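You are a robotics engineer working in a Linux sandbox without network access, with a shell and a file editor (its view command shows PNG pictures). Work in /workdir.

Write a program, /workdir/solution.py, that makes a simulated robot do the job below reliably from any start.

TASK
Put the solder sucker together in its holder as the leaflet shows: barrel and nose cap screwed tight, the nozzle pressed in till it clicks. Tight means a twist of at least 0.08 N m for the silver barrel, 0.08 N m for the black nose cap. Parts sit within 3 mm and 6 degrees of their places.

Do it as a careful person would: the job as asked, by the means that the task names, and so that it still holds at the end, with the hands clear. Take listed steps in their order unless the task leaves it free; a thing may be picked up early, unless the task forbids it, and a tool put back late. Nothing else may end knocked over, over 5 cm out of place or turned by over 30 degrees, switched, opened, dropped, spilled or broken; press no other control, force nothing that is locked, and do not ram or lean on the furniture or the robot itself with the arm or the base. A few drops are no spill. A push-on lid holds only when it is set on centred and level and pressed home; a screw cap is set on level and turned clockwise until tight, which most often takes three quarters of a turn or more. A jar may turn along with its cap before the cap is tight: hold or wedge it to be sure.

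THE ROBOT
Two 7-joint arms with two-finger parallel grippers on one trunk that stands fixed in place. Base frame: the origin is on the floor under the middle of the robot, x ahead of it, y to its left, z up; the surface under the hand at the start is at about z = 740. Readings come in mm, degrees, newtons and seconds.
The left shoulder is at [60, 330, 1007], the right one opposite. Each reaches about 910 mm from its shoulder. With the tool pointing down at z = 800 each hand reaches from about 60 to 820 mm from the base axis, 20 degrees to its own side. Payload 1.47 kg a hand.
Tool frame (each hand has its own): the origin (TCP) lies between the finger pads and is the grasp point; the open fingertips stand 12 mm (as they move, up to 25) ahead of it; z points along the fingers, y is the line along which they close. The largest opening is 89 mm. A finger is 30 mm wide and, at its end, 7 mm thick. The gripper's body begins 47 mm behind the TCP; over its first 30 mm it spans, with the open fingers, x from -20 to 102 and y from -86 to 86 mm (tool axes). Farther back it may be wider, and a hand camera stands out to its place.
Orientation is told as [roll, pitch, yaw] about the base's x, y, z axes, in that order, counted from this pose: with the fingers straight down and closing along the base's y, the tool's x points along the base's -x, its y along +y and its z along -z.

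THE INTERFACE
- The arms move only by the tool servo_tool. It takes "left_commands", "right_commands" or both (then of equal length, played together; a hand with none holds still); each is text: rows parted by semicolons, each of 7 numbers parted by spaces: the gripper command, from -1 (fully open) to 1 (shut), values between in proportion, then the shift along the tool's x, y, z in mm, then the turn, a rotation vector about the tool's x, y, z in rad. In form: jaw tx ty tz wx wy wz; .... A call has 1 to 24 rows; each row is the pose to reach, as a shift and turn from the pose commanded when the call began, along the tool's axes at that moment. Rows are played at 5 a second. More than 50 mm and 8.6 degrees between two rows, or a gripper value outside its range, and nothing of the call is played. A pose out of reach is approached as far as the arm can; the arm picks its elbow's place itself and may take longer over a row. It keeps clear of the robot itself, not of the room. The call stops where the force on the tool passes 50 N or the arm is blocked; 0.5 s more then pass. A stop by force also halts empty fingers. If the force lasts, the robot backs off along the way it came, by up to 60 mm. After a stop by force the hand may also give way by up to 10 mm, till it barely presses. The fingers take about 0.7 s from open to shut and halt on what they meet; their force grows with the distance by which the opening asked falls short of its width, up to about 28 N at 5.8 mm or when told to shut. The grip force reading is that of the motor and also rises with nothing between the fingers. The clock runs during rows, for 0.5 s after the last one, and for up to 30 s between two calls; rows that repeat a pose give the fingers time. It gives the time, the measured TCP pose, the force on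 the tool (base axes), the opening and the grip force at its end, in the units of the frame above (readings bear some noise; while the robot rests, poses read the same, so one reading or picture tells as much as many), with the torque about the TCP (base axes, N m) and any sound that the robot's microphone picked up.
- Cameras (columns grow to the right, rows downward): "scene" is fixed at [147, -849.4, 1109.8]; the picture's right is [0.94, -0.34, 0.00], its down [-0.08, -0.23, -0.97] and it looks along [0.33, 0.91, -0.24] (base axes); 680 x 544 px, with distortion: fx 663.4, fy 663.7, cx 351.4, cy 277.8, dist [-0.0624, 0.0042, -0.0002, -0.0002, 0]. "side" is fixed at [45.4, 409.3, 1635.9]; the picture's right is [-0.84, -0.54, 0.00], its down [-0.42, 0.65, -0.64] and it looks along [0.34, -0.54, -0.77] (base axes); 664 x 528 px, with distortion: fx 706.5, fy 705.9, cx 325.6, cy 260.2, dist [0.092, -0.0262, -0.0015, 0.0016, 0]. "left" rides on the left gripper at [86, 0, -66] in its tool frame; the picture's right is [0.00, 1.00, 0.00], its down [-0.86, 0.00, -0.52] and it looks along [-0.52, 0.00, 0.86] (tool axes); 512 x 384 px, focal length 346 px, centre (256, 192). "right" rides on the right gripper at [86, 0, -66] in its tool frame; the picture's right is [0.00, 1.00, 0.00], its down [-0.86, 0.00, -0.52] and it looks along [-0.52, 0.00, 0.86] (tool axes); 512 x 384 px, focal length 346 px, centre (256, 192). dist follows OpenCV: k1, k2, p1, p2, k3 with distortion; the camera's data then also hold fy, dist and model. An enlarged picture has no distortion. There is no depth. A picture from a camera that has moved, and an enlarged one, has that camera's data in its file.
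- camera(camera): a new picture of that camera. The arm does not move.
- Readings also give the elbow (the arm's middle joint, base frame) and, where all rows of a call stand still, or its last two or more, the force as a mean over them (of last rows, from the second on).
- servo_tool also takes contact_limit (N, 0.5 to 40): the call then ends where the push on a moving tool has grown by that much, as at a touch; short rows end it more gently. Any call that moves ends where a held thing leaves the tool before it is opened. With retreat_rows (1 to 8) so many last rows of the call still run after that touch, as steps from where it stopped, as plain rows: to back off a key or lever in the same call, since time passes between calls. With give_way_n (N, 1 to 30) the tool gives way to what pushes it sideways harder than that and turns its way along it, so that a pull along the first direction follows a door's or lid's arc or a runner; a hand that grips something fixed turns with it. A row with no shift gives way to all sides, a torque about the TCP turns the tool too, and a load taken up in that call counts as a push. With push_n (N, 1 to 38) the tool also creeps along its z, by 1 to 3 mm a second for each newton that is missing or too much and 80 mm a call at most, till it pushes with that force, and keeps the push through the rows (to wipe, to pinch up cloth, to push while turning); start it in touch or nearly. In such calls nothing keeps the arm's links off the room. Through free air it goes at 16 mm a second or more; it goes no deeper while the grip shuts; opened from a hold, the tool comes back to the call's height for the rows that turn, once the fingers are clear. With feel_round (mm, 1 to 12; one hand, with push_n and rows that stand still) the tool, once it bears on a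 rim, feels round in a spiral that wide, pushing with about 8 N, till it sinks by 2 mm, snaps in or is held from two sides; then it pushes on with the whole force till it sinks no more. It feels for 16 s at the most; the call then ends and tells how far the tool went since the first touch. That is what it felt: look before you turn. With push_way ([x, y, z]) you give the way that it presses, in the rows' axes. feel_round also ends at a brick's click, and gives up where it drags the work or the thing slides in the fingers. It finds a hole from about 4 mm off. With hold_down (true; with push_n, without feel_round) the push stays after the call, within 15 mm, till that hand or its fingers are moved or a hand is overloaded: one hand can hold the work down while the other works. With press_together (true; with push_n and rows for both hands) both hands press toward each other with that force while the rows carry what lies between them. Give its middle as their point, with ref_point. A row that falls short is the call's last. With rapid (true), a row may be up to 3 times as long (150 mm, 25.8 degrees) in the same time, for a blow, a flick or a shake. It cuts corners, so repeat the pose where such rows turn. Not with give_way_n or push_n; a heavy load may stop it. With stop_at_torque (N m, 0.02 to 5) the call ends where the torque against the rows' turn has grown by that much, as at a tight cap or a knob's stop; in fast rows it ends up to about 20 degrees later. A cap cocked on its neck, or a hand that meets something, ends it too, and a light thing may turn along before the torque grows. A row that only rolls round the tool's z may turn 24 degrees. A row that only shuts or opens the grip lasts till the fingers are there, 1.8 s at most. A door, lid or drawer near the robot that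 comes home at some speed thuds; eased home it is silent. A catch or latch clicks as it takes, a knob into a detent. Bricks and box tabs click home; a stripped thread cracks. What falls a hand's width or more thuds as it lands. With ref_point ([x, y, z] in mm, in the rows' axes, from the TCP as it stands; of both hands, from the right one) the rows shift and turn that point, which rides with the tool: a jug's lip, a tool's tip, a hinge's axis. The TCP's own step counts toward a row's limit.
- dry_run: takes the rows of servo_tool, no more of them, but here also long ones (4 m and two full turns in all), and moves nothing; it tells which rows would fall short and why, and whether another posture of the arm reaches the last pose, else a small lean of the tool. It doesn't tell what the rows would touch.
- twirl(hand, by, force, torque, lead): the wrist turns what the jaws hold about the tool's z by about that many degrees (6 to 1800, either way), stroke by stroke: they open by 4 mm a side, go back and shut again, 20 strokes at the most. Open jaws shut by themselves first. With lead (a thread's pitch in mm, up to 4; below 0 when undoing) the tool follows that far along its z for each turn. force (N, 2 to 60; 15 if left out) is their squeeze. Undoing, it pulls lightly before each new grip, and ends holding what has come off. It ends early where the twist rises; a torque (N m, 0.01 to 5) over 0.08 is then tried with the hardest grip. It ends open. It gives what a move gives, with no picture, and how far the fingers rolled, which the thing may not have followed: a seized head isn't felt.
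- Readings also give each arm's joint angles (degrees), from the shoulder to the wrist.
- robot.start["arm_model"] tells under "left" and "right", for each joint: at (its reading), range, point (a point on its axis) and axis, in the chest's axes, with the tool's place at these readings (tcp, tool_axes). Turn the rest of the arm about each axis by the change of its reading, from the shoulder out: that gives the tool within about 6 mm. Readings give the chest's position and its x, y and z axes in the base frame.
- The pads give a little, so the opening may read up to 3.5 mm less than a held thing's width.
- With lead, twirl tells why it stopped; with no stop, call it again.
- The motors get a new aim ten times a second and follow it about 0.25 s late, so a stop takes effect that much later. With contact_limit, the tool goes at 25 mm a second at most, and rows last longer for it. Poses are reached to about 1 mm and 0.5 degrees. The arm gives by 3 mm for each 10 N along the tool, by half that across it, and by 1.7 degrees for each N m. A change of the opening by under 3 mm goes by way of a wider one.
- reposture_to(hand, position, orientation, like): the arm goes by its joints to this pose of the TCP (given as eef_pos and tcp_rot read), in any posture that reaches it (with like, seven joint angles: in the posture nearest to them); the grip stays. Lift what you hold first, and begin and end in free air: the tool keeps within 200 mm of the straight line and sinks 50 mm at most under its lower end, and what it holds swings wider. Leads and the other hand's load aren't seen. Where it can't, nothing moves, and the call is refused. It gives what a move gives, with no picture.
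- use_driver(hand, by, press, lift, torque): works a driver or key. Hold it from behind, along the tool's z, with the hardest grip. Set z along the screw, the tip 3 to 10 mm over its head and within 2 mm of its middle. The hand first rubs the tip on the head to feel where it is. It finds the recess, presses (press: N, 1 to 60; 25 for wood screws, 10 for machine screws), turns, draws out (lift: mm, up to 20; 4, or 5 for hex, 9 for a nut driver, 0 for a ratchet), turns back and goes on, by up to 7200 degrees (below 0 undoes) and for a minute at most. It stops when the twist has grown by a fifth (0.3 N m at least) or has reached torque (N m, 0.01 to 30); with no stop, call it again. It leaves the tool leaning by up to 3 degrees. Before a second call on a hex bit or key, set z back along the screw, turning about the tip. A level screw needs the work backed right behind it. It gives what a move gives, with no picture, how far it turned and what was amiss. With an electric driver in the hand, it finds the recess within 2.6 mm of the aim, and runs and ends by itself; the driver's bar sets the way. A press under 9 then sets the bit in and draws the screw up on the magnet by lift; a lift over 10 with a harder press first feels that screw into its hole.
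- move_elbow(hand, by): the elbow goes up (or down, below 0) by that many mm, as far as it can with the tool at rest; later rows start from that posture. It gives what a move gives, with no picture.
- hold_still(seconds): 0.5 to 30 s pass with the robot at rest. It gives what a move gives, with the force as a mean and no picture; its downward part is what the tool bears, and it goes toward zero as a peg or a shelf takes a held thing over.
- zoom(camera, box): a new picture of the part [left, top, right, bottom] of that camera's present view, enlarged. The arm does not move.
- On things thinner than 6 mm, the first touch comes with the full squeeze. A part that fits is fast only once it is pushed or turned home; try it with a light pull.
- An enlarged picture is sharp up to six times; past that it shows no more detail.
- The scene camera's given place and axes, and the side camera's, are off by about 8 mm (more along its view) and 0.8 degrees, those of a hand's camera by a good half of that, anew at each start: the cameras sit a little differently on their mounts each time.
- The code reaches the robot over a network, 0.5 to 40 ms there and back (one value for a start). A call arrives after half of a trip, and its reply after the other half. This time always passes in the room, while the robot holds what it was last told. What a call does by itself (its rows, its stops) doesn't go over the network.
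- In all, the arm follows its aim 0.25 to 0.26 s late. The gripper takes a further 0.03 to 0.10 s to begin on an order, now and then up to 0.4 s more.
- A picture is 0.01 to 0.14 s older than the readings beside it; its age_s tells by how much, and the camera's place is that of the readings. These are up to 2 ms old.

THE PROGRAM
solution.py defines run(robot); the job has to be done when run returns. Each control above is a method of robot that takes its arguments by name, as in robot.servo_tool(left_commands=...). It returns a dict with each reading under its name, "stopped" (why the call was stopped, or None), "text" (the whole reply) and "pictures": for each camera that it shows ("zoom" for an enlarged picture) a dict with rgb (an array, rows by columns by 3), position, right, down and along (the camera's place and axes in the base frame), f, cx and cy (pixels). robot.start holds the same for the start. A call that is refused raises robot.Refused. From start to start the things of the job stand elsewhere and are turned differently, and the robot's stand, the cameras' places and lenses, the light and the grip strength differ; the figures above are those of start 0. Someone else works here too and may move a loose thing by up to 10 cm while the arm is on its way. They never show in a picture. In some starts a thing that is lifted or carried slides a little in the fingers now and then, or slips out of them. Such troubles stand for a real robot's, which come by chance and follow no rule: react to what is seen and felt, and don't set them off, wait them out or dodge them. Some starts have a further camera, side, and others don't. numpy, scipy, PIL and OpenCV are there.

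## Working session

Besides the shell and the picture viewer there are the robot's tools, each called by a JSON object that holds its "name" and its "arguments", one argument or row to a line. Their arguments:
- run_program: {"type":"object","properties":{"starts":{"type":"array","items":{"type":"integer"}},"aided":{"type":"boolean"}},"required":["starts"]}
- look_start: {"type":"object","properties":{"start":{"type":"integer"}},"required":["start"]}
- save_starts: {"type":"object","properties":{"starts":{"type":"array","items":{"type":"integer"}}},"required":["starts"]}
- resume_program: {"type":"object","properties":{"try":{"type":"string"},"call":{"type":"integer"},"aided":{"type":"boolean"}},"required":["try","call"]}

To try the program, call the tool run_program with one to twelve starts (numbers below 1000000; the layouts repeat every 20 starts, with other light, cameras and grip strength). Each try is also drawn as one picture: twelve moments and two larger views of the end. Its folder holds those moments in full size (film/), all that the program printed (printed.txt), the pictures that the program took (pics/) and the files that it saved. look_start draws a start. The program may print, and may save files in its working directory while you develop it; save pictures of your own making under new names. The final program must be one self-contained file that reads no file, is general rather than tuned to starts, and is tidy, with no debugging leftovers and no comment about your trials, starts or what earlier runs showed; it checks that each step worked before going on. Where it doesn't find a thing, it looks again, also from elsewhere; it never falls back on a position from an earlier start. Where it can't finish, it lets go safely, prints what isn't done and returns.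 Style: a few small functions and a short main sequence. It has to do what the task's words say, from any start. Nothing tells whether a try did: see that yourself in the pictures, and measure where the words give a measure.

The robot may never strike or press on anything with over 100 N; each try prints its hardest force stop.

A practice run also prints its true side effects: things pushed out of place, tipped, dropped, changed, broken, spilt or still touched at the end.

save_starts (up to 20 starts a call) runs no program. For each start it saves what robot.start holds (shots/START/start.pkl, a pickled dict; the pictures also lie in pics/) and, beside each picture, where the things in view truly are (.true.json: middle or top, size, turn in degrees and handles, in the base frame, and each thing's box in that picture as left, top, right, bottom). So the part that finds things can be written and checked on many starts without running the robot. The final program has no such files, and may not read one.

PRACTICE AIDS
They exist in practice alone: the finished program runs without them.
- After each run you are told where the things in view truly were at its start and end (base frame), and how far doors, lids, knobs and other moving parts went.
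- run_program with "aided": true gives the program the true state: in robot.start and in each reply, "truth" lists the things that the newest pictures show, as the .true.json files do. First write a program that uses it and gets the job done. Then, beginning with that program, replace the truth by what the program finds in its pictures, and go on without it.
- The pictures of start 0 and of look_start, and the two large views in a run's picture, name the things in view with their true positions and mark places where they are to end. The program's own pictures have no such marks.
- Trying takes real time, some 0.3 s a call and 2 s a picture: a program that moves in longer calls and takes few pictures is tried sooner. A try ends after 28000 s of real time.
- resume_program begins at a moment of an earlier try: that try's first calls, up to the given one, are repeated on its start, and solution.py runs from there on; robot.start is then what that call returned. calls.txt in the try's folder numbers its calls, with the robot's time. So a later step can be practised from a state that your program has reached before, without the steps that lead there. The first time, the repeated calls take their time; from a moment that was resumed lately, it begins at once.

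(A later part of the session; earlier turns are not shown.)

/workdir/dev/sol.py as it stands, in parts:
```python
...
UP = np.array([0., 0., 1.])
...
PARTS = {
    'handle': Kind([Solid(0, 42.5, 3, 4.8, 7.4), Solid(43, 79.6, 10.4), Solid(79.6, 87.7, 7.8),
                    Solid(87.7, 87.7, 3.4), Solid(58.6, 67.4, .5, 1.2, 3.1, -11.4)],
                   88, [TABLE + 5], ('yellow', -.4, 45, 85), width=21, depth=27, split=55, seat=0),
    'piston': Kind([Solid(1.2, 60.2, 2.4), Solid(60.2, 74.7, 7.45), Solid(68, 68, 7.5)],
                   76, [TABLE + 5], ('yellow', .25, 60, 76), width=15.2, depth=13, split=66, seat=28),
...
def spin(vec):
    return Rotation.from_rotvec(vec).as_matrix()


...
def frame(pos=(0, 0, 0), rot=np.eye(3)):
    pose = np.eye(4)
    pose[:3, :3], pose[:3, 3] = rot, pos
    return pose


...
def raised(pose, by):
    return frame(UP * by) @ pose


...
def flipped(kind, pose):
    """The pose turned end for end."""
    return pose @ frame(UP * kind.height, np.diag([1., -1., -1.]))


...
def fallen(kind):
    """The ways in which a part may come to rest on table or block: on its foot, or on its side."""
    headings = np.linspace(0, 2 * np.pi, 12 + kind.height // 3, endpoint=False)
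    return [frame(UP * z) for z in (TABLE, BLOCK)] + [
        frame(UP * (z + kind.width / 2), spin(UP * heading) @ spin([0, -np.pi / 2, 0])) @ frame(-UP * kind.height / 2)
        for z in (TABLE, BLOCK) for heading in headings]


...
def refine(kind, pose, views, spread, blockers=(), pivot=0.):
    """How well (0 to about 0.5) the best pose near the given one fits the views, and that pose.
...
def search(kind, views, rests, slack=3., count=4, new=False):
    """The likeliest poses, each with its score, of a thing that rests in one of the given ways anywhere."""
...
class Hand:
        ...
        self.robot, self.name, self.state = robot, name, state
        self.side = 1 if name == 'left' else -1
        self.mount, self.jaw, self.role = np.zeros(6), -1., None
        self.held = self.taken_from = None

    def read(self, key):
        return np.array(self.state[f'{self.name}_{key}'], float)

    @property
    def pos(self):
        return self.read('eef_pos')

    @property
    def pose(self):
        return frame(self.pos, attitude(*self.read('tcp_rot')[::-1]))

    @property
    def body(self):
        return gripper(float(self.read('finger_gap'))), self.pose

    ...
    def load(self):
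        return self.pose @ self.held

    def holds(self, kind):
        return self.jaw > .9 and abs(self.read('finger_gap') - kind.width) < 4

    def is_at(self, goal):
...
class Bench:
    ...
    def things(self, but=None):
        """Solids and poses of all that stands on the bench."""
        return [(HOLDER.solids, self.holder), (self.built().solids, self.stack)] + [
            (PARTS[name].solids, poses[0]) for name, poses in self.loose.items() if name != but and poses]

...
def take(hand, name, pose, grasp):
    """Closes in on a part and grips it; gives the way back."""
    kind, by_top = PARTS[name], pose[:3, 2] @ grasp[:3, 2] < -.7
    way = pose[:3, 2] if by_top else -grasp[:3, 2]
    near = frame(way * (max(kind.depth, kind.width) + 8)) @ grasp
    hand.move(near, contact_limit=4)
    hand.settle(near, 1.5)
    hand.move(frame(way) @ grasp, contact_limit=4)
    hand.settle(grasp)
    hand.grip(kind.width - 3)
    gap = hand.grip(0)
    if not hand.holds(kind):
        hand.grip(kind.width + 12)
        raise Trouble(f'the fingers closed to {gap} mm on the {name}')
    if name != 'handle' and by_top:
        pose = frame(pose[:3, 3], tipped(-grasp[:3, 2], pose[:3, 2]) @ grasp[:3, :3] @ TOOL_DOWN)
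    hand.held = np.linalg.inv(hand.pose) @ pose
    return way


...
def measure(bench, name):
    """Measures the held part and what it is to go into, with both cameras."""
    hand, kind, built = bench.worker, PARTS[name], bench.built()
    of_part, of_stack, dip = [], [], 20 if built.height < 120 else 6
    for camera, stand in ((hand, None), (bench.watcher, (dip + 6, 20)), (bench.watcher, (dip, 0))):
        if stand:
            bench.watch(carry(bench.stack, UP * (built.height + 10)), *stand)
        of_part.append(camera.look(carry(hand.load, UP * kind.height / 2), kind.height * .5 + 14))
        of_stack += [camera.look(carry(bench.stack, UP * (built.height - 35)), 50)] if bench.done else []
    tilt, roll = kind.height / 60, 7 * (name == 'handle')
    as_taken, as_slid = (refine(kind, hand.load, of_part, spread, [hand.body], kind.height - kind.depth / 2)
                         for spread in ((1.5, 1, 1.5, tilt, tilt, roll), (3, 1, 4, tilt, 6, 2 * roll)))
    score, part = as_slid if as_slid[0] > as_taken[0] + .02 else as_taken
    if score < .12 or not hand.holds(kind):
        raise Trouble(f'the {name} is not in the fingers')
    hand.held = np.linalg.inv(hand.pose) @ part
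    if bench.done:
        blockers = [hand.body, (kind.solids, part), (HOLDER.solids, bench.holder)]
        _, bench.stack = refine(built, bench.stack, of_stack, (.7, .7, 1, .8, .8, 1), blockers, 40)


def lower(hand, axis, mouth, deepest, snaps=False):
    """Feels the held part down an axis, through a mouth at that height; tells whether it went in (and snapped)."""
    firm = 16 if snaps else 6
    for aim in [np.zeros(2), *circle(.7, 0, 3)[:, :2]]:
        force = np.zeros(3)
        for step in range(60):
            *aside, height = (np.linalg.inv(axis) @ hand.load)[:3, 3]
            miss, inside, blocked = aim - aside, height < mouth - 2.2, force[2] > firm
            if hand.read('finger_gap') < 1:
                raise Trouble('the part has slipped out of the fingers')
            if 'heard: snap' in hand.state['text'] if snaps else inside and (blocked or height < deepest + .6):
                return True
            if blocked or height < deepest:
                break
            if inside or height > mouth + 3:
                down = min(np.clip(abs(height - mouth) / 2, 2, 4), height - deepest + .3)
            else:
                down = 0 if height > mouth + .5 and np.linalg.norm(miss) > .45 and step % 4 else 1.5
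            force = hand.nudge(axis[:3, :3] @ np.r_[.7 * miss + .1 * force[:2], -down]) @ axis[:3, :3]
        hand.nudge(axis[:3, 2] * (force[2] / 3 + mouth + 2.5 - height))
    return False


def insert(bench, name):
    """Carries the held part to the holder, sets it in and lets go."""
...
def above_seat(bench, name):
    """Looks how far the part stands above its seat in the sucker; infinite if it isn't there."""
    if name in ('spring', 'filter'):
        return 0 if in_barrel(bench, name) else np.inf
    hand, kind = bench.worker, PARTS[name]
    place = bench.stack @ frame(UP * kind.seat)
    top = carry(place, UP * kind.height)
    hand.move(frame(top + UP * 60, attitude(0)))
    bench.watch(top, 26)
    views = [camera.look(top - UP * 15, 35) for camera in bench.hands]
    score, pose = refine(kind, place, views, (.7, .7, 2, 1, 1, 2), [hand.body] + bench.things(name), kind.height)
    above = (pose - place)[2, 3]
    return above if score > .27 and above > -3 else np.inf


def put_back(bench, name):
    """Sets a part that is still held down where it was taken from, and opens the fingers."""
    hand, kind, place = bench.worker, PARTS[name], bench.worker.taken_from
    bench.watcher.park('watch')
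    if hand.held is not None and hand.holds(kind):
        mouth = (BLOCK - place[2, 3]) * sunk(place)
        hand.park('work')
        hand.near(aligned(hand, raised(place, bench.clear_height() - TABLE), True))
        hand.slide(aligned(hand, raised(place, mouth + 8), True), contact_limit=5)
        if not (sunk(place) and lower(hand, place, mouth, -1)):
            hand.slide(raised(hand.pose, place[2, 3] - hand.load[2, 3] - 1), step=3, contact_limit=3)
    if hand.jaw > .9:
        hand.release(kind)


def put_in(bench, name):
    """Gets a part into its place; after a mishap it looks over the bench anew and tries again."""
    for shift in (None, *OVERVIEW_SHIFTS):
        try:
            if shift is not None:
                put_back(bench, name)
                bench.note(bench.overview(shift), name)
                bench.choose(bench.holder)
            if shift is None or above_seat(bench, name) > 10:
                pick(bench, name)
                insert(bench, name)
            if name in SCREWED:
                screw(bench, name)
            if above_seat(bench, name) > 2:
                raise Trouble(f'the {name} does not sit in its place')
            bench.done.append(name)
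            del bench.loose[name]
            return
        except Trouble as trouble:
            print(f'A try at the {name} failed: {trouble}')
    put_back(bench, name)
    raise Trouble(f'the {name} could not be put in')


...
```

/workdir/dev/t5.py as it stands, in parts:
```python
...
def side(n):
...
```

View /workdir/dev/v.jpg

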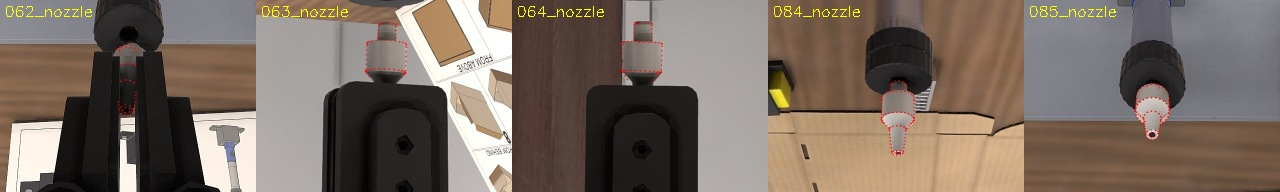

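```bash
cd /workdir; python - <<'E'
s=open('dev/sol.py').read()
def rep(old,new):
    global s
    assert s.count(old)==1,(s.count(old),old)
    s=s.replace(old,new)
rep('''    def holds(self, kind):
        return self.jaw > .9 and abs(self.read('finger_gap') - kind.width) < 4
''','''    @property
    def holding(self):
        return self.held is not None and self.read('finger_gap') > 2
''')
rep("    if not hand.holds(kind):\n        hand.grip","    if abs(gap - kind.width) > 4:\n        hand.grip")
rep("if score < .12 or not hand.holds(kind):","if score < .12 or not hand.holding:")
rep("            if hand.read('finger_gap') < 1:\n","            if not hand.holding:\n")
rep("    if hand.held is not None and hand.holds(kind):\n","    if hand.holding:\n")
rep('''    """The ways in which a part may come to rest on table or block: on its foot, or on its side."""
    headings = np.linspace(0, 2 * np.pi, 12 + kind.height // 3, endpoint=False)
    return [frame(UP * z) for z in (TABLE, BLOCK)] + [
        frame(UP * (z + kind.width / 2), spin(UP * heading) @ spin([0, -np.pi / 2, 0])) @ frame(-UP * kind.height / 2)
        for z in (TABLE, BLOCK) for heading in headings]
''','''    """The ways in which a part may come to rest on table or block: on end (the piston on its head), or on its side."""
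    on_end = flipped(kind, frame()) if kind is PARTS['piston'] else frame()
    on_side = frame(UP * kind.width / 2, spin([0, -np.pi / 2, 0])) @ frame(-UP * kind.height / 2)
    headings = np.linspace(0, 2 * np.pi, 12 + kind.height // 3, endpoint=False)
    rests = [on_end] + [frame(rot=spin(UP * heading)) @ on_side for heading in headings]
    return [raised(rest, z) for z in (TABLE, BLOCK) for rest in rests]
''')
rep('''    """Looks how far the part stands above its seat in the sucker; infinite if it isn't there."""''',
    '''    """Looks how far the part stands above its seat in the sucker, and notes it there; infinite if it isn't there."""''')
rep('''    score, pose = refine(kind, place, views, (.7, .7, 2, 1, 1, 2), [hand.body] + bench.things(name), kind.height)
    above = (pose - place)[2, 3]
    return above if score > .27 and above > -3 else np.inf
''','''    blockers = [hand.body] + bench.things(name)
    fits = [refine(kind, raised(place, by), views, (.7, .7, 2, 1, 1, 2), blockers, kind.height) for by in (0, 6)]
    score, pose = max(fits, key=lambda fit: fit[0])
    if score < .27 or (pose - place)[2, 3] < -3:
        return np.inf
    bench.loose[name].insert(0, pose)
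    return (pose - place)[2, 3]
''')
rep("above_seat(bench, name) > 10:","above_seat(bench, name) > 5:")
open('dev/sol.py','w').write(s)
E
grep -n "holds(" dev/sol.py; awk 'length>120{print FILENAME": "FNR": "length}' dev/sol.py
cat > dev/t19.py <<'E'
import sys,pickle,glob; sys.path.insert(0,'/workdir/dev')
import numpy as np, sol
from sol import *
for f in ('runs/030_start131/ov3.pkl','runs/027_start2/ov2.pkl'):
    views,holder,done=pickle.load(open(f,'rb'))
    print(f,[(round(float(s),2),*p[:3,3].round().astype(int).tolist(),round(p[2,2])) for s,p in search(PARTS['piston'],views,fallen(PARTS['piston']),count=6,new=True)])
# seat checks: does the second hypothesis ever win wrongly?
for f in sorted(glob.glob('runs/030_*/fits.pkl')):
    out=[]
    for F in pickle.load(open(f,'rb')):
        if tuple(F['spread'])==(.7,.7,2,1,1,2):
            k=PARTS[F['name']]; s,p=refine(k,raised(F['pose'],6),F['views'],F['spread'],F['blockers'],F['pivot'])
            for v in F['views']: v.fields.clear()
            out.append(f"{F['name'][:2]} {F['score']:.2f}@{(F['result']-F['pose'])[2,3]:.1f}/{s:.2f}@{(p-F['pose'])[2,3]:.1f}")
    print(f[14:17],' '.join(out))
E
python dev/t19.py
```

```text
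runs/030_start131/ov3.pkl [(0.25, 371, 78, 816, -1), (0.19, 374, 76, 842, -1), (0.06, 376, 10, 748, 0), (0.05, 348, 20, 774, 0), (0.05, 412, 139, 774, 0), (0.05, 390, -3, 774, 0)]
runs/027_start2/ov2.pkl [(0.34, 284, -104, 816, -1), (0.2, 290, -102, 842, -1), (0.1, 245, -157, 748, 0), (0.07, 298, -86, 842, -1), (0.07, 574, 45, 748, 0), (0.06, 251, -149, 774, 0)]
128 ha 0.43@0.8/0.43@0.8 pi 0.47@0.1/0.47@0.1 ba 0.47@-0.5/0.47@-0.5 ca 0.40@0.1/0.40@0.1 no 0.41@0.3/0.41@0.3
129 ha 0.39@0.4/0.39@0.4 pi 0.38@0.1/0.38@0.1 ba 0.48@-0.5/0.48@-0.5 ca 0.38@-0.1/0.38@-0.1 no 0.32@0.1/0.33@0.1
130 ha 0.43@0.2/0.43@0.3 pi 0.42@-0.3/0.43@-0.3 ba 0.49@-0.7/0.49@-0.7 ca 0.38@-0.2/0.39@-0.0 no 0.37@0.2/0.37@0.2
131 ha 0.05@-4.0/0.03@3.9 ha 0.41@-0.0/0.41@-0.0 pi 0.17@-8.5/0.03@7.3 pi 0.08@-0.2/0.03@6.5 pi 0.06@-1.1/0.04@6.7 pi 0.08@-0.5/0.03@6.0 pi 0.08@-0.7/0.03@6.3
132 ha 0.42@0.4/0.42@0.4 pi 0.45@0.0/0.45@0.0 ba 0.47@-0.7/0.48@-0.7 ca 0.10@-5.5/0.04@9.3 ca 0.40@-0.0/0.40@-0.0 no 0.38@0.1/0.38@0.1
133 ha 0.38@-0.1/0.38@-0.2 pi 0.41@0.1/0.41@0.2 ba 0.52@-0.4/0.52@-0.4 ca 0.11@-4.6/0.07@1.9 ca 0.36@0.3/0.36@0.3 no 0.33@0.3/0.33@0.3
134 ha 0.40@0.6/0.40@0.6 pi 0.43@0.2/0.43@0.2 ba 0.46@0.2/0.46@0.2 ca 0.38@0.2/0.38@0.2 no 0.40@0.5/0.40@0.5
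135 ha 0.39@-0.2/0.40@-0.2 pi 0.44@0.1/0.44@0.1 ba 0.46@-0.5/0.46@-0.5 ca 0.39@0.2/0.39@0.2 no 0.20@-1.5/0.40@7.4 no 0.38@7.3/0.38@7.4 no 0.20@-1.7/0.38@7.3 no 0.22@-1.6/0.44@7.4 no 0.37@7.1/0.37@7.2 no 0.40@7.4/0.40@7.4 no 0.42@7.5/0.42@7.5 no 0.21@-1.7/0.43@7.2
136 ha 0.39@0.6/0.39@0.7 pi 0.38@-0.4/0.38@-0.4 ba 0.41@-1.2/0.41@-0.8 ca 0.41@0.2/0.41@0.2 no 0.35@0.2/0.35@0.1
137 ha 0.40@-0.0/0.40@0.0 pi 0.44@0.4/0.44@0.5 ba 0.50@-0.7/0.50@-0.7 ca 0.40@-0.0/0.40@0.0 no 0.40@0.2/0.40@0.2
138 ha 0.41@0.0/0.41@0.0 pi 0.44@0.0/0.44@0.1 ba 0.45@-0.5/0.44@-0.5 ca 0.41@0.2/0.41@0.3 no 0.40@-0.2/0.40@-0.2
139 ha 0.41@0.4/0.40@0.4 pi 0.42@-0.1/0.42@-0.1 ba 0.48@-0.4/0.48@-0.4 ca 0.40@-0.1/0.40@-0.1 no 0.39@0.1/0.39@0.1
```

```bash
cd /workdir; ls; ls dev | head -80; cat solution.py; wc -l dev/sol.py
```

```text
dev
pics
runs
shots
solution.py
start0
__pycache__
ba1.py
ba2.py
chk.py
core.py
f.py
hold.py
hooks.py
ik.py
ik2.py
ik3.py
ik4.py
ik5.py
ik6.py
lib.py
m.py
mont.py
plan.txt
prof.py
prof2.py
scene_a.jpg
scene_b.jpg
sol.py
sol_v1.py
sol_v2.py
sol_v3.py
sol_v4.py
sol_v5.py
sol_v6.py
sol_v6a.py
t1.py
t10.py
t11.py
t12.py
t13.py
t14.py
t15.py
t16.py
t17.py
t18.py
t19.py
t2.py
t3.py
t4.py
t5.py
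t6.py
t7.py
t8.py
t9.py
truth.py
tune.py
v.jpg
v.png
v2.jpg
v2.png
vis.py
wrap.py
x_drop.py
x_slip.py
import sys; sys.path.insert(0,'/workdir/dev')
from hooks import run
1004 dev/sol.py
```

```bash
cd /workdir; sed -n 1,520p dev/sol.py
```

```text
"""Puts the solder sucker together in its holder.

Things are found by fitting their outlines to the hand cameras' pictures. One hand carries each part;
the other looks on from the side, so that part and opening are measured together before they are joined.
Lengths are in mm; a pose is a 4 x 4 matrix; a part's origin is the middle of its foot, with z up its axis.
"""
from collections import namedtuple
from contextlib import suppress
from itertools import product

import cv2
import numpy as np
from scipy.optimize import least_squares
from scipy.spatial.transform import Rotation

UP = np.array([0., 0., 1.])
TABLE, BLOCK = 740., 766.
GRID_STEP = 1.5
GRID_X, GRID_Y = np.arange(200, 740, GRID_STEP), np.arange(-300, 300, GRID_STEP)
TOOL_DOWN = np.diag([-1., 1., -1.])
TIP = 26.
CAM_AT, CAM_DIP = np.array([86., 0., -66.]), 58.88
_C, _S = np.cos(np.radians(CAM_DIP)), np.sin(np.radians(CAM_DIP))
CAM_AXES = np.array([[0, 1, 0], [-_S, 0, -_C], [-_C, 0, _S]])
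# Where the left hand waits (the right one opposite): place, yaw, pitch and the joint angles to keep near to.
POSTURES = {'work': ((430, 360, 1100), 45, 0, [-100, 35, 120, 113, -25, 92, -115]),
            'watch': ((430, 450, 1100), 270, -30, [58, 8, -48, 114, 51, 63, 76])}
OVERVIEW_SHIFTS = (0, 0, -50, 50, 0)
SCREWED, THREAD, TORQUE = ('barrel', 'cap'), 3., .15
RANDOM = np.random.default_rng(0)

# An upright prism with rounded corners: also a cylinder (hx = hy = 0), a cone (r_top) or a mere rim (z0 = z1).
Solid = namedtuple('Solid', 'z0 z1 r hx hy x y r_top', defaults=(0, 0, 0, 0, None))
# rests: heights at which its foot may stand. cue: the channel in which it stands out, by how much, from and to which
# height. width, depth: what the fingers take hold of. split: how far up from its foot a second hand may hold it.
# seat: its foot's height in the finished sucker.
Kind = namedtuple('Kind', 'solids height rests cue width depth split seat', defaults=(None,) * 6)
HOLDER = Kind([Solid(0, 40, 1, 18.2, 20.5), Solid(0, 3.5, .5, 11.2, 43), Solid(40, 40, .5, 8.7, 11),
               Solid(5, 5, 4.4, y=34.2), Solid(5, 5, 4.4, y=-34.2)], 40, cue=(None, 1, 0, 40))
PARTS = {
    'handle': Kind([Solid(0, 42.5, 3, 4.8, 7.4), Solid(43, 79.6, 10.4), Solid(79.6, 87.7, 7.8),
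                    Solid(87.7, 87.7, 3.4), Solid(58.6, 67.4, .5, 1.2, 3.1, -11.4)],
                   88, [TABLE + 5], ('yellow', -.4, 45, 85), width=21, depth=27, split=55, seat=0),
    'piston': Kind([Solid(1.2, 60.2, 2.4), Solid(60.2, 74.7, 7.45), Solid(68, 68, 7.5)],
                   76, [TABLE + 5], ('yellow', .25, 60, 76), width=15.2, depth=13, split=66, seat=28),
    'barrel': Kind([Solid(0, 75, 9.65), Solid(75, 75, 8.4)],
                   75, [TABLE, BLOCK], (None, 1, 0, 75), width=19, depth=26, split=44, seat=80),
    'spring': Kind([Solid(.5, 39.3, 6.5)],
                   40, [TABLE, BLOCK], ('wiry', .4, 0, 40), width=13.7, depth=12, split=24, seat=104),
    'filter': Kind([Solid(0, 10, 7.25)],
                   10, [BLOCK, TABLE], ('yellow', .25, 0, 10), width=14.9, depth=5.5, split=4, seat=144),
    'cap': Kind([Solid(0, 15.8, 12.15), Solid(15.8, 15.8, 3.6), Solid(0, 0, 10)],
                16, [BLOCK, TABLE], ('light', -.4, 0, 16), width=24.3, depth=11, split=6, seat=147),
    'nozzle': Kind([Solid(0, 6, 2.6), Solid(6, 14.5, 5.9), Solid(14.5, 18.4, 5.9, r_top=3),
                    Solid(18.4, 27.6, 3, r_top=2), Solid(27.6, 27.6, 1)],
                   28, [BLOCK - 6], ('light', .2, 15, 22), width=12, depth=19, split=10, seat=157),
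}
BLOCK_TOP = ([Solid(0, BLOCK - 1, 5000)], np.eye(4))
# The parts block, seen from the middle between its holes for nozzle and piston, and the bearing from one to the other.
BLOCK_PLAN, HOLES_BEARING = [Solid(-500, 500, 1, 79, 69, 1, 1.8)], np.radians(39.2)


class Trouble(Exception):
    """A step did not work."""


# ---------------------------------------------------------------- geometry

def spin(vec):
    return Rotation.from_rotvec(vec).as_matrix()


def turn_of(rot):
    return Rotation.from_matrix(rot).as_rotvec()


def frame(pos=(0, 0, 0), rot=np.eye(3)):
    pose = np.eye(4)
    pose[:3, :3], pose[:3, 3] = rot, pos
    return pose


def carry(pose, points):
    return points @ pose[:3, :3].T + pose[:3, 3]


def raised(pose, by):
    return frame(UP * by) @ pose


def attitude(yaw, pitch=0., roll=0.):
    return Rotation.from_euler('xyz', [roll, pitch, yaw], degrees=True).as_matrix() @ TOOL_DOWN


def tipped(way, to):
    """The least rotation that takes one direction to another."""
    axis = np.cross(way, to)
    return spin(axis / (np.linalg.norm(axis) + 1e-12) * np.arctan2(np.linalg.norm(axis), way @ to))


def yaw_of(pose):
    return np.degrees(np.arctan2(pose[1, 0], pose[0, 0]))


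def stands(pose):
    return bool(pose[2, 2] > .7)


def lies(pose):
    return bool(abs(pose[2, 2]) < .7)


def sunk(pose):
    """Whether a part has its foot in a hole of the block."""
    return stands(pose) and bool(TABLE + 2 < pose[2, 3] < BLOCK - 2)


def flipped(kind, pose):
    """The pose turned end for end."""
    return pose @ frame(UP * kind.height, np.diag([1., -1., -1.]))


def upright(kind):
    return [frame(UP * z) for z in kind.rests]


def fallen(kind):
    """The ways in which a part may come to rest on table or block: on end (the piston on its head), or on its side."""
    on_end = flipped(kind, frame()) if kind is PARTS['piston'] else frame()
    on_side = frame(UP * kind.width / 2, spin([0, -np.pi / 2, 0])) @ frame(-UP * kind.height / 2)
    headings = np.linspace(0, 2 * np.pi, 12 + kind.height // 3, endpoint=False)
    rests = [on_end] + [frame(rot=spin(UP * heading)) @ on_side for heading in headings]
    return [raised(rest, z) for z in (TABLE, BLOCK) for rest in rests]


def gripper(gap):
    """The gripper's solids in the tool's frame."""
    pair = [(-15, TIP, 14, 2.5, gap / 2 + 3.5), (-30, 17, 8, 3, gap / 2 + 10), (-50, -20, 18, 14, gap / 3 + 39)]
    return [Solid(z0, z1, 1, hx, hy, 0, y * side) for z0, z1, hx, hy, y in pair for side in (1, -1)] + [
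        Solid(-80, -44, 10, 18, 42), Solid(-220, -80, 44), Solid(-120, -78, 1, 15, 15, -44),
        Solid(-100, -62, 1, 20, 24, 92), Solid(-140, -85, 1, 25, 8, 60)]


def gap_to(solids, pose, points):
    """How far the points lie outside the solids."""
    x, y, z = np.moveaxis((points - pose[:3, 3]) @ pose[:3, :3], -1, 0)
    gap = np.full(x.shape, np.inf)
    for s in solids:
        if s.z1 > s.z0:
            r = s.r if s.r_top is None else np.interp(z, (s.z0, s.z1), (s.r, s.r_top))
            aside = np.hypot(np.maximum(abs(x - s.x) - s.hx, 0), np.maximum(abs(y - s.y) - s.hy, 0)) - r
            gap = np.minimum(gap, np.maximum(aside, np.maximum(s.z0 - z, z - s.z1)))
    return gap


def ring(solid, angles, z, r):
    c, s = np.cos(angles), np.sin(angles)
    return np.c_[solid.x + np.sign(c) * solid.hx + r * c, solid.y + np.sign(s) * solid.hy + r * s, np.full(len(c), z)]


def circle(r, z=0., count=36):
    return ring(Solid(0, 0, 0), np.arange(count) * 2 * np.pi / count, z, r)


def outline(solids, pose, eye, spacing, blockers=()):
    """Points on those edges of the solids that show from the eye, and the edges' directions, in their own frame."""
    x, y, _ = (eye - pose[:3, 3]) @ pose[:3, :3]
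    angles = np.arctan2(y, x) + np.linspace(-np.pi / 2, 1.5 * np.pi, 73)
    points, ways = [], []
    for s in solids:
        low, high = ring(s, angles, s.z0, s.r), ring(s, angles, s.z1, s.r_top or s.r)
        for line in [high] if s.z0 == s.z1 else [high, low, np.array([low[0], high[0]]), np.array([low[36], high[36]])]:
            steps = np.diff(line, axis=0)
            run = np.r_[0, np.cumsum(np.linalg.norm(steps, axis=1))]
            count = int(run[-1] / spacing) + 1
            at = (np.arange(count) + .5) * run[-1] / count
            k = np.searchsorted(run, at) - 1
            ways.append(steps[k] / np.diff(run)[k, None])
            points.append(line[k] + ways[-1] * (at - run[k])[:, None])
    points, ways = np.vstack(points), np.vstack(ways)
    world = carry(pose, points)
    sight = (eye - world) / np.linalg.norm(eye - world, axis=1, keepdims=True)
    rays = world[:, None] + sight[:, None] * np.r_[np.arange(.8, 6), np.arange(7, 30, 2), np.arange(30, 90, 5)][:, None]
    seen = gap_to(solids, pose, rays).min(1) > -.25
    for other, place in blockers:
        seen &= gap_to(other, place, rays).min(1) > .1
    return points[seen], ways[seen]


# ---------------------------------------------------------------- pictures

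class View:
    """A hand camera's picture and where it was taken from."""

    def __init__(self, pic, hand):
        self.rgb, self.f, self.centre = pic['rgb'], pic['f'], np.array([pic['cx'], pic['cy']]) - .5
        self.tool = frame(hand.pos, np.array([pic['right'], pic['down'], pic['along']]).T @ CAM_AXES)
        self.hand, self.fields, self.earlier = hand.name, {}, None
        self.set_mount(hand.mount)

    def set_mount(self, mount):
        self.pos = carry(self.tool, CAM_AT + mount[:3])
        lens = np.array([[self.f, 0, self.centre[0]], [0, self.f, self.centre[1]], [0, 0, 1]])
        lens = lens @ spin(mount[3:]) @ CAM_AXES @ self.tool[:3, :3].T
        self.matrix = np.c_[lens, -lens @ self.pos]

    def project(self, points):
        p = carry(self.matrix, points)
        return p[..., :2] / np.maximum(p[..., 2:], 1)

    def shows(self, pixels):
        return ((pixels > 2) & (pixels < np.array(self.rgb.shape[1::-1]) - 3)).all(-1)

    def channel(self, name, scale=1., way=None):
        """The picture's 'colour', or how 'new', 'wiry' (along a way, in degrees), 'light' or 'yellow' it is."""
        rgb = self.rgb.astype(np.float32)
        if name == 'colour':
            return np.sqrt(rgb + 4)
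        if name == 'new':
            marks = circle(200, BLOCK, 4) + [450, 0, 0]
            warp = cv2.getPerspectiveTransform(*(np.float32(view.project(marks)) for view in (self.earlier, self)))
            old = cv2.warpPerspective(self.earlier.channel('colour'), warp, rgb.shape[1::-1],
                                      borderMode=cv2.BORDER_REPLICATE)
            return abs(cv2.GaussianBlur(self.channel('colour') - old, (0, 0), 1.5)).max(2)
        if name == 'wiry':
            grey = cv2.GaussianBlur(np.sqrt(rgb.mean(2) + 4), (0, 0), max(.15 * scale, .6))
            v, u = np.mgrid[-20:21, -20:21] if scale < 8 else np.mgrid[-50:51, -50:51]
            span = np.hypot(u, v) < 1.8 * scale
            if way is not None:
                across = u * np.sin(np.radians(way)) - v * np.cos(np.radians(way))
                span = (np.hypot(u, v) < 2.1 * scale) & (abs(across) < .7)
            closed, opened = (cv2.morphologyEx(grey, op, np.uint8(span)) for op in (cv2.MORPH_CLOSE, cv2.MORPH_OPEN))
            return np.sqrt(np.maximum(closed - opened, 0) + .1)
        blue = np.log(rgb[..., 2] + 10)
        return blue if name == 'light' else np.log(rgb[..., 1] + 10) - blue

    def sample(self, name, points):
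        """A channel's values at a table of points."""
        return cv2.remap(self.channel(name), self.project(np.array(points)).astype(np.float32), None, cv2.INTER_LINEAR)

    def spots(self, name, point):
        """How much a small spot stands out, with the point shifted to each place of the grid; NaN if unseen."""
        if name not in self.fields:
            self.fields[name] = np.ones(self.rgb.shape[:2], np.float32)
            if name:
                scale = .9 * self.f / (self.pos[2] - TABLE)
                image = self.channel(name, scale)
                spot, around = (cv2.GaussianBlur(image, (0, 0), size * scale) for size in (2, 14))
                self.fields[name] = spot - around
        cells = np.c_[[0, GRID_STEP, 0, 0], [GRID_STEP, 0, 0, 0], [*(point + [GRID_X[0], GRID_Y[0], 0]), 1]]
        return cv2.warpPerspective(self.fields[name], self.matrix @ cells, (len(GRID_Y), len(GRID_X)),
                                   flags=cv2.INTER_LINEAR | cv2.WARP_INVERSE_MAP, borderValue=np.nan)

    def edges(self, name, scale, blur, way):
        """Each pixel's edge direction, as a doubled angle, scaled by how much that edge stands out."""
        blur = 1.3 ** max(round(np.log(blur * scale) / np.log(1.3)), 0)
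        if (name, blur, way) not in self.fields:
            soft = cv2.GaussianBlur(self.channel(name, scale, way), (0, 0), blur)
            xx = xy = yy = 0
            for layer in cv2.split(soft):
                gx, gy = cv2.Sobel(layer, -1, 1, 0), cv2.Sobel(layer, -1, 0, 1)
                xx, xy, yy = xx + gx * gx, xy + gx * gy, yy + gy * gy
            power = xx + yy
            usual = .45 * power + 2 * cv2.GaussianBlur(power, (0, 0), 2.5 * blur) + 6 * np.median(power[::4, ::4])
            self.fields[name, blur, way] = np.dstack([yy - xx, -2 * xy]) / (usual[..., None] + 1e-6)
        return self.fields[name, blur, way]

    def match(self, kind, probes, pose, trials, blur):
        """The picture's summed agreement with the probes for each trial near the pose, and the probes' weight."""
        points, ways = probes
        if not len(points):
            return np.zeros(len(trials)), 0
        pixels = self.project(carry(pose, points))
        du, dv = (self.project(carry(pose, points + ways * .1)) - pixels).T
        scale = self.f / np.linalg.norm(pose[:3, 3] - self.pos)
        weight = np.minimum(np.hypot(du, dv) * 15 / scale, 1) * self.shows(pixels)
        angle = 2 * np.arctan2(dv, du)
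        rows = (self.matrix @ trials).transpose(1, 0, 2).astype(np.float32)
        u, v, w = rows @ np.c_[points, np.ones(len(points))].T.astype(np.float32)
        name, way = 'wiry' if kind is PARTS['spring'] else 'colour', None
        du, dv = np.diff(self.project(carry(pose, np.outer([0, 1], UP))), axis=0)[0]
        if name == 'wiry' and np.hypot(du, dv) > max(.65 * scale, 3):
            way = round(np.degrees(np.arctan2(dv, du)) / 5) * 5
        field = self.edges(name, scale, blur, way)
        found = cv2.remap(field, u / w, v / w, cv2.INTER_LINEAR)
        wanted = (np.c_[np.cos(angle), np.sin(angle)] * weight[:, None]).astype(np.float32)
        return found.reshape(len(trials), -1) @ wanted.ravel(), weight.sum()


def refine(kind, pose, views, spread, blockers=(), pivot=0.):
    """How well (0 to about 0.5) the best pose near the given one fits the views, and that pose.

    spread: how far it may shift along (mm) and turn about (degrees) its own axes, at the pivot's height.
    """
    spread = np.r_[spread[:3], np.radians(spread[3:])]

    def poses(samples):
        moved = np.tile(np.eye(4), (len(samples), 1, 1))
        moved[:, :3, :3] = spin(samples[:, 3:] * spread[3:])
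        moved[:, :3, 3] = samples[:, :3] * spread[:3] + (UP - moved[:, :3, 2]) * pivot
        return pose @ moved

    mean, cover = np.zeros(6), np.eye(6)
    for blur, count, rounds in ((.8, 3000, 2), (.45, 800, 4), (.2, 400, 6)):
        near = poses(mean[None])[0]
        probes = [outline(kind.solids, near, view.pos, 1., blockers) for view in views]
        for _ in range(rounds):
            samples = np.vstack([mean, RANDOM.multivariate_normal(mean, cover, count)])
            trials = poses(samples)
            sums, weights = zip(*(view.match(kind, p, near, trials, blur) for view, p in zip(views, probes)))
            scores = sum(sums) / (sum(weights) + 20)
            best = samples[np.argsort(.002 * (samples ** 2).sum(1) - scores)[:30]]
            mean, cover = best[:10].mean(0), np.cov(best.T) * 1.3 + cover * .02
    return scores[0], poses(mean[None])[0]


def scan(kind, view, rest, new):
    """A view's vote for the thing being (newly) at each place of the grid, and whether it sees that place."""
    cue = 1.
    for name, need, low, high in [kind.cue] + [('new', .6, 0, kind.height)] * new:
        along = [view.spots(name, carry(rest, UP * z)) for z in np.linspace(low, high, 5)]
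        cue = cue * np.clip(np.mean(along, 0) / need, 0, 1)
    score, seen = np.zeros(cue.shape), np.isfinite(cue)
    for top, left in product(range(0, len(GRID_X), 40), range(0, len(GRID_Y), 40)):
        i, j = (np.argwhere(cue[top:top + 40, left:left + 40] > .25) + [top, left]).T
        if len(i):
            shifts = np.c_[GRID_X[i], GRID_Y[j], 0 * i]
            pose, trials = frame(shifts.mean(0)) @ rest, np.tile(rest, (len(shifts), 1, 1))
            trials[:, :3, 3] += shifts
            probes = outline(kind.solids, pose, view.pos, 3., [BLOCK_TOP] * sunk(rest))
            sums, weight = view.match(kind, probes, pose, trials, .7)
            score[i, j] = sums / (weight + 5) * cue[i, j]
    return score, seen


def search(kind, views, rests, slack=3., count=4, new=False):
    """The likeliest poses, each with its score, of a thing that rests in one of the given ways anywhere."""
    votes, voters = np.zeros((2, len(rests), len(GRID_X), len(GRID_Y)), np.float32)
    for view in views:
        for k, rest in enumerate(rests):
            score, seen = scan(kind, view, rest, new)
            wide = cv2.dilate(score, np.ones((2 * int(slack / GRID_STEP) + 1,) * 2))
            votes[k] += np.sqrt(np.maximum(.9 * wide + .1 * score, 0)) * seen
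            voters[k] += seen
        view.fields.clear()
    scores, found = (votes / (voters + .3)) ** 2, []
    for _ in range(count):
        k, i, j = np.unravel_index(scores.argmax(), scores.shape)
        found.append((scores[k, i, j], frame((GRID_X[i], GRID_Y[j], 0)) @ rests[k]))
        alike = np.array([rest[2, 3] == rests[k][2, 3] for rest in rests])
        scores[alike[:, None, None] & (np.hypot(GRID_X[:, None] - GRID_X[i], GRID_Y - GRID_Y[j]) < 15 + slack)] = 0
    return found


def bore_of_nozzle(view, near):
    """The pixel of the dark bore in the nozzle's white tip, or None."""
    grey = cv2.GaussianBlur(view.rgb.min(2).astype(np.float32), (0, 0), 1.2)
    tip = view.project(near + circle(1.5, 0, 12)) - view.project(near)
    rim = np.min([np.roll(grey, np.rint(-d[::-1]).astype(int), (0, 1)) for d in tip], 0)
    contrast = (rim - grey)[30:-30, 30:-30]
    if contrast.max() < 40:
        return None
    v, u = np.array(np.unravel_index(contrast.argmax(), contrast.shape)) + 30
    dark = grey[v - 30:v + 31, u - 30:u + 31] < (grey[v, u] + rim[v, u]) / 2
    labels = cv2.connectedComponents(dark.astype(np.uint8))[1]
    return np.argwhere(labels == labels[30, 30]).mean(0)[::-1] + [u - 30, v - 30]


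def face_button(pose, views):
    """The handle's pose, turned about its axis to where its black button shows; None if it doesn't."""
    angles = np.arange(120) * np.pi / 60
    total, voters = 0, .5
    for view in views:
        blue = view.rgb[..., 2].astype(np.float32) - view.rgb[..., 1]
        rings = np.array([carry(pose, ring(Solid(0, 0, 0), angles + np.pi, z, 10.4)) for z in (46, 48, 59, 62, 72, 75)])
        pixels = view.project(rings).astype(np.float32)
        below, level, above = cv2.remap(blue, pixels, None, cv2.INTER_LINEAR).reshape(3, 2, -1).mean(1)
        out, sight = rings[2] - carry(pose, UP * 59), view.pos - rings[2]
        seen = (out * sight).sum(1) > 1.5 * np.linalg.norm(sight, axis=1)
        total, voters = total + seen * np.clip(1 - level / np.maximum((below + above) / 2, 10), 0, 1), voters + seen
    dark = np.mean([np.roll(total / voters, k) for k in range(-7, 8)], 0)
    return pose @ frame(rot=spin(UP * angles[dark.argmax()])) if dark.max() > .3 else None


# ---------------------------------------------------------------- hands

class Hand:
    def __init__(self, robot, name, state):
        self.robot, self.name, self.state = robot, name, state
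        self.side = 1 if name == 'left' else -1
        self.mount, self.jaw, self.role = np.zeros(6), -1., None
        self.held = self.taken_from = None

    def read(self, key):
        return np.array(self.state[f'{self.name}_{key}'], float)

    @property
    def pos(self):
        return self.read('eef_pos')

    @property
    def pose(self):
        return frame(self.pos, attitude(*self.read('tcp_rot')[::-1]))

    @property
    def body(self):
        return gripper(float(self.read('finger_gap'))), self.pose

    @property
    def load(self):
        return self.pose @ self.held

    @property
    def holding(self):
        return self.held is not None and self.read('finger_gap') > 2

    def is_at(self, goal):
        miss = np.linalg.inv(self.pose) @ goal
        return np.linalg.norm(miss[:3, 3]) < 4 and np.linalg.norm(turn_of(miss[:3, :3])) < .05

    def reach(self, point):
        return np.hypot(point[0] - 60, point[1] - 330 * self.side)

    def least_yaw(self, point):
        """How far the wrist can turn inward over a point."""
        return -np.degrees(np.arctan2(330 - point[1] * self.side, point[0] - 60))

    def call(self, control, **arguments):
        """Uses one of the robot's controls; tells why it was stopped, if it was."""
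        try:
            self.state.update(control(**arguments))
        except self.robot.Refused as refusal:
            raise Trouble(str(refusal)) from refusal
        return self.state['stopped']

    def play(self, poses, **options):
        """One call through the poses."""
        steps = np.linalg.inv(self.pose) @ np.array(poses)
        rows = '; '.join(' '.join(f'{v:.5f}' for v in (self.jaw, *s[:3, 3], *turn_of(s[:3, :3]))) for s in steps)
        return self.call(self.robot.servo_tool, **{self.name + '_commands': rows}, **options)

    def split(self, pose):
        """A pose's yaw, counted as this wrist winds, and its lean."""
        _, _, z, w = Rotation.from_matrix(pose[:3, :3] @ TOOL_DOWN).as_quat()
        yaw = self.side * ((self.side * 2 * np.arctan2(z, w) + 1.2) % (2 * np.pi) - 1.2)
        return np.r_[yaw, turn_of(spin(-yaw * UP) @ pose[:3, :3] @ TOOL_DOWN)]

    def slide(self, goal, step=40., hold=2, **options):
        """Goes straight toward the goal; tells why it was stopped, if it was."""
        for _ in range(6):
            start, a, b = self.pos, self.split(self.pose), self.split(goal)
            count = int(max(np.linalg.norm(goal[:3, 3] - start) / step, np.linalg.norm(b - a) / .12)) + 1
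            shares = np.minimum(np.arange(1, count + 1 + hold) / count, 1)[:24, None]
            path = [frame(p, spin(w[0] * UP) @ spin(w[1:]) @ TOOL_DOWN)
                    for p, w in zip(start + (goal[:3, 3] - start) * shares, a + (b - a) * shares)]
            stopped = self.play(path, **options)
            if stopped or count <= 24:
                return stopped

    def move(self, goal, **options):
        """Goes to the goal through free air."""
        for _ in range(3):
            stopped = self.slide(goal, **options)
            if stopped:
                break
            if self.is_at(goal):
                return
        raise Trouble(f'the {self.name} hand did not get to {goal[:3, 3].round()}: {stopped or "out of reach"}')

    def near(self, goal):
        """Goes as near to the goal as the arm reaches."""
        stopped = self.slide(goal)
        if stopped:
            raise Trouble(stopped)

    def nudge(self, shift):
        """A small step; gives the force on the tool after it."""
        stopped = self.play([frame(np.clip(shift, -10, 10)) @ self.pose] * 3)
        if stopped:
            raise Trouble(stopped)
        return self.read('mean force')

    def settle(self, goal, within=.6):
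        """Brings the fingertips to where the goal has them."""
        for _ in range(4):
            miss = carry(goal, UP * TIP) - carry(self.pose, UP * TIP)
            if np.linalg.norm(miss) > within and np.linalg.norm(self.nudge(miss * .8)) > 3:
                raise Trouble('the fingers have met something')

    def grip(self, gap):
        self.jaw = float(np.clip(1 - 2 * gap / 89, -1, 1))
        self.play([self.pose] * 4)
        return float(self.read('finger_gap'))

    def release(self, kind):
        """Takes the push off the part, opens and lifts the fingers clear of it."""
        for _ in range(6):
            push = self.nudge(np.zeros(3))[2]
            if push < 2:
                break
            self.nudge(UP * push / 3.3)
        self.grip(kind.width + 12)
        self.held = None
        self.move(raised(self.pose, 45), step=15)

    def park(self, role):
        """Goes up to its own side, to 'work' or to 'watch' from there; an empty hand takes that role's posture."""
        (x, y, z), yaw, pitch, like = POSTURES[role]
        place, turn = [x, y * self.side, z], [0, pitch, (yaw * self.side + 180) % 360 - 180]
        goal = frame(place, attitude(yaw * self.side, pitch))
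        if role == self.role and self.is_at(goal):
            return
        if self.role not in (None, role):
            self.park(self.role)
        if self.pos[2] < 1040:
            self.slide(raised(self.pose, 1060 - self.pos[2]))
        if self.role:
            self.slide(goal if role == self.role else frame(place, self.pose[:3, :3]))
        if self.held is None:
            if self.jaw > -1:
```

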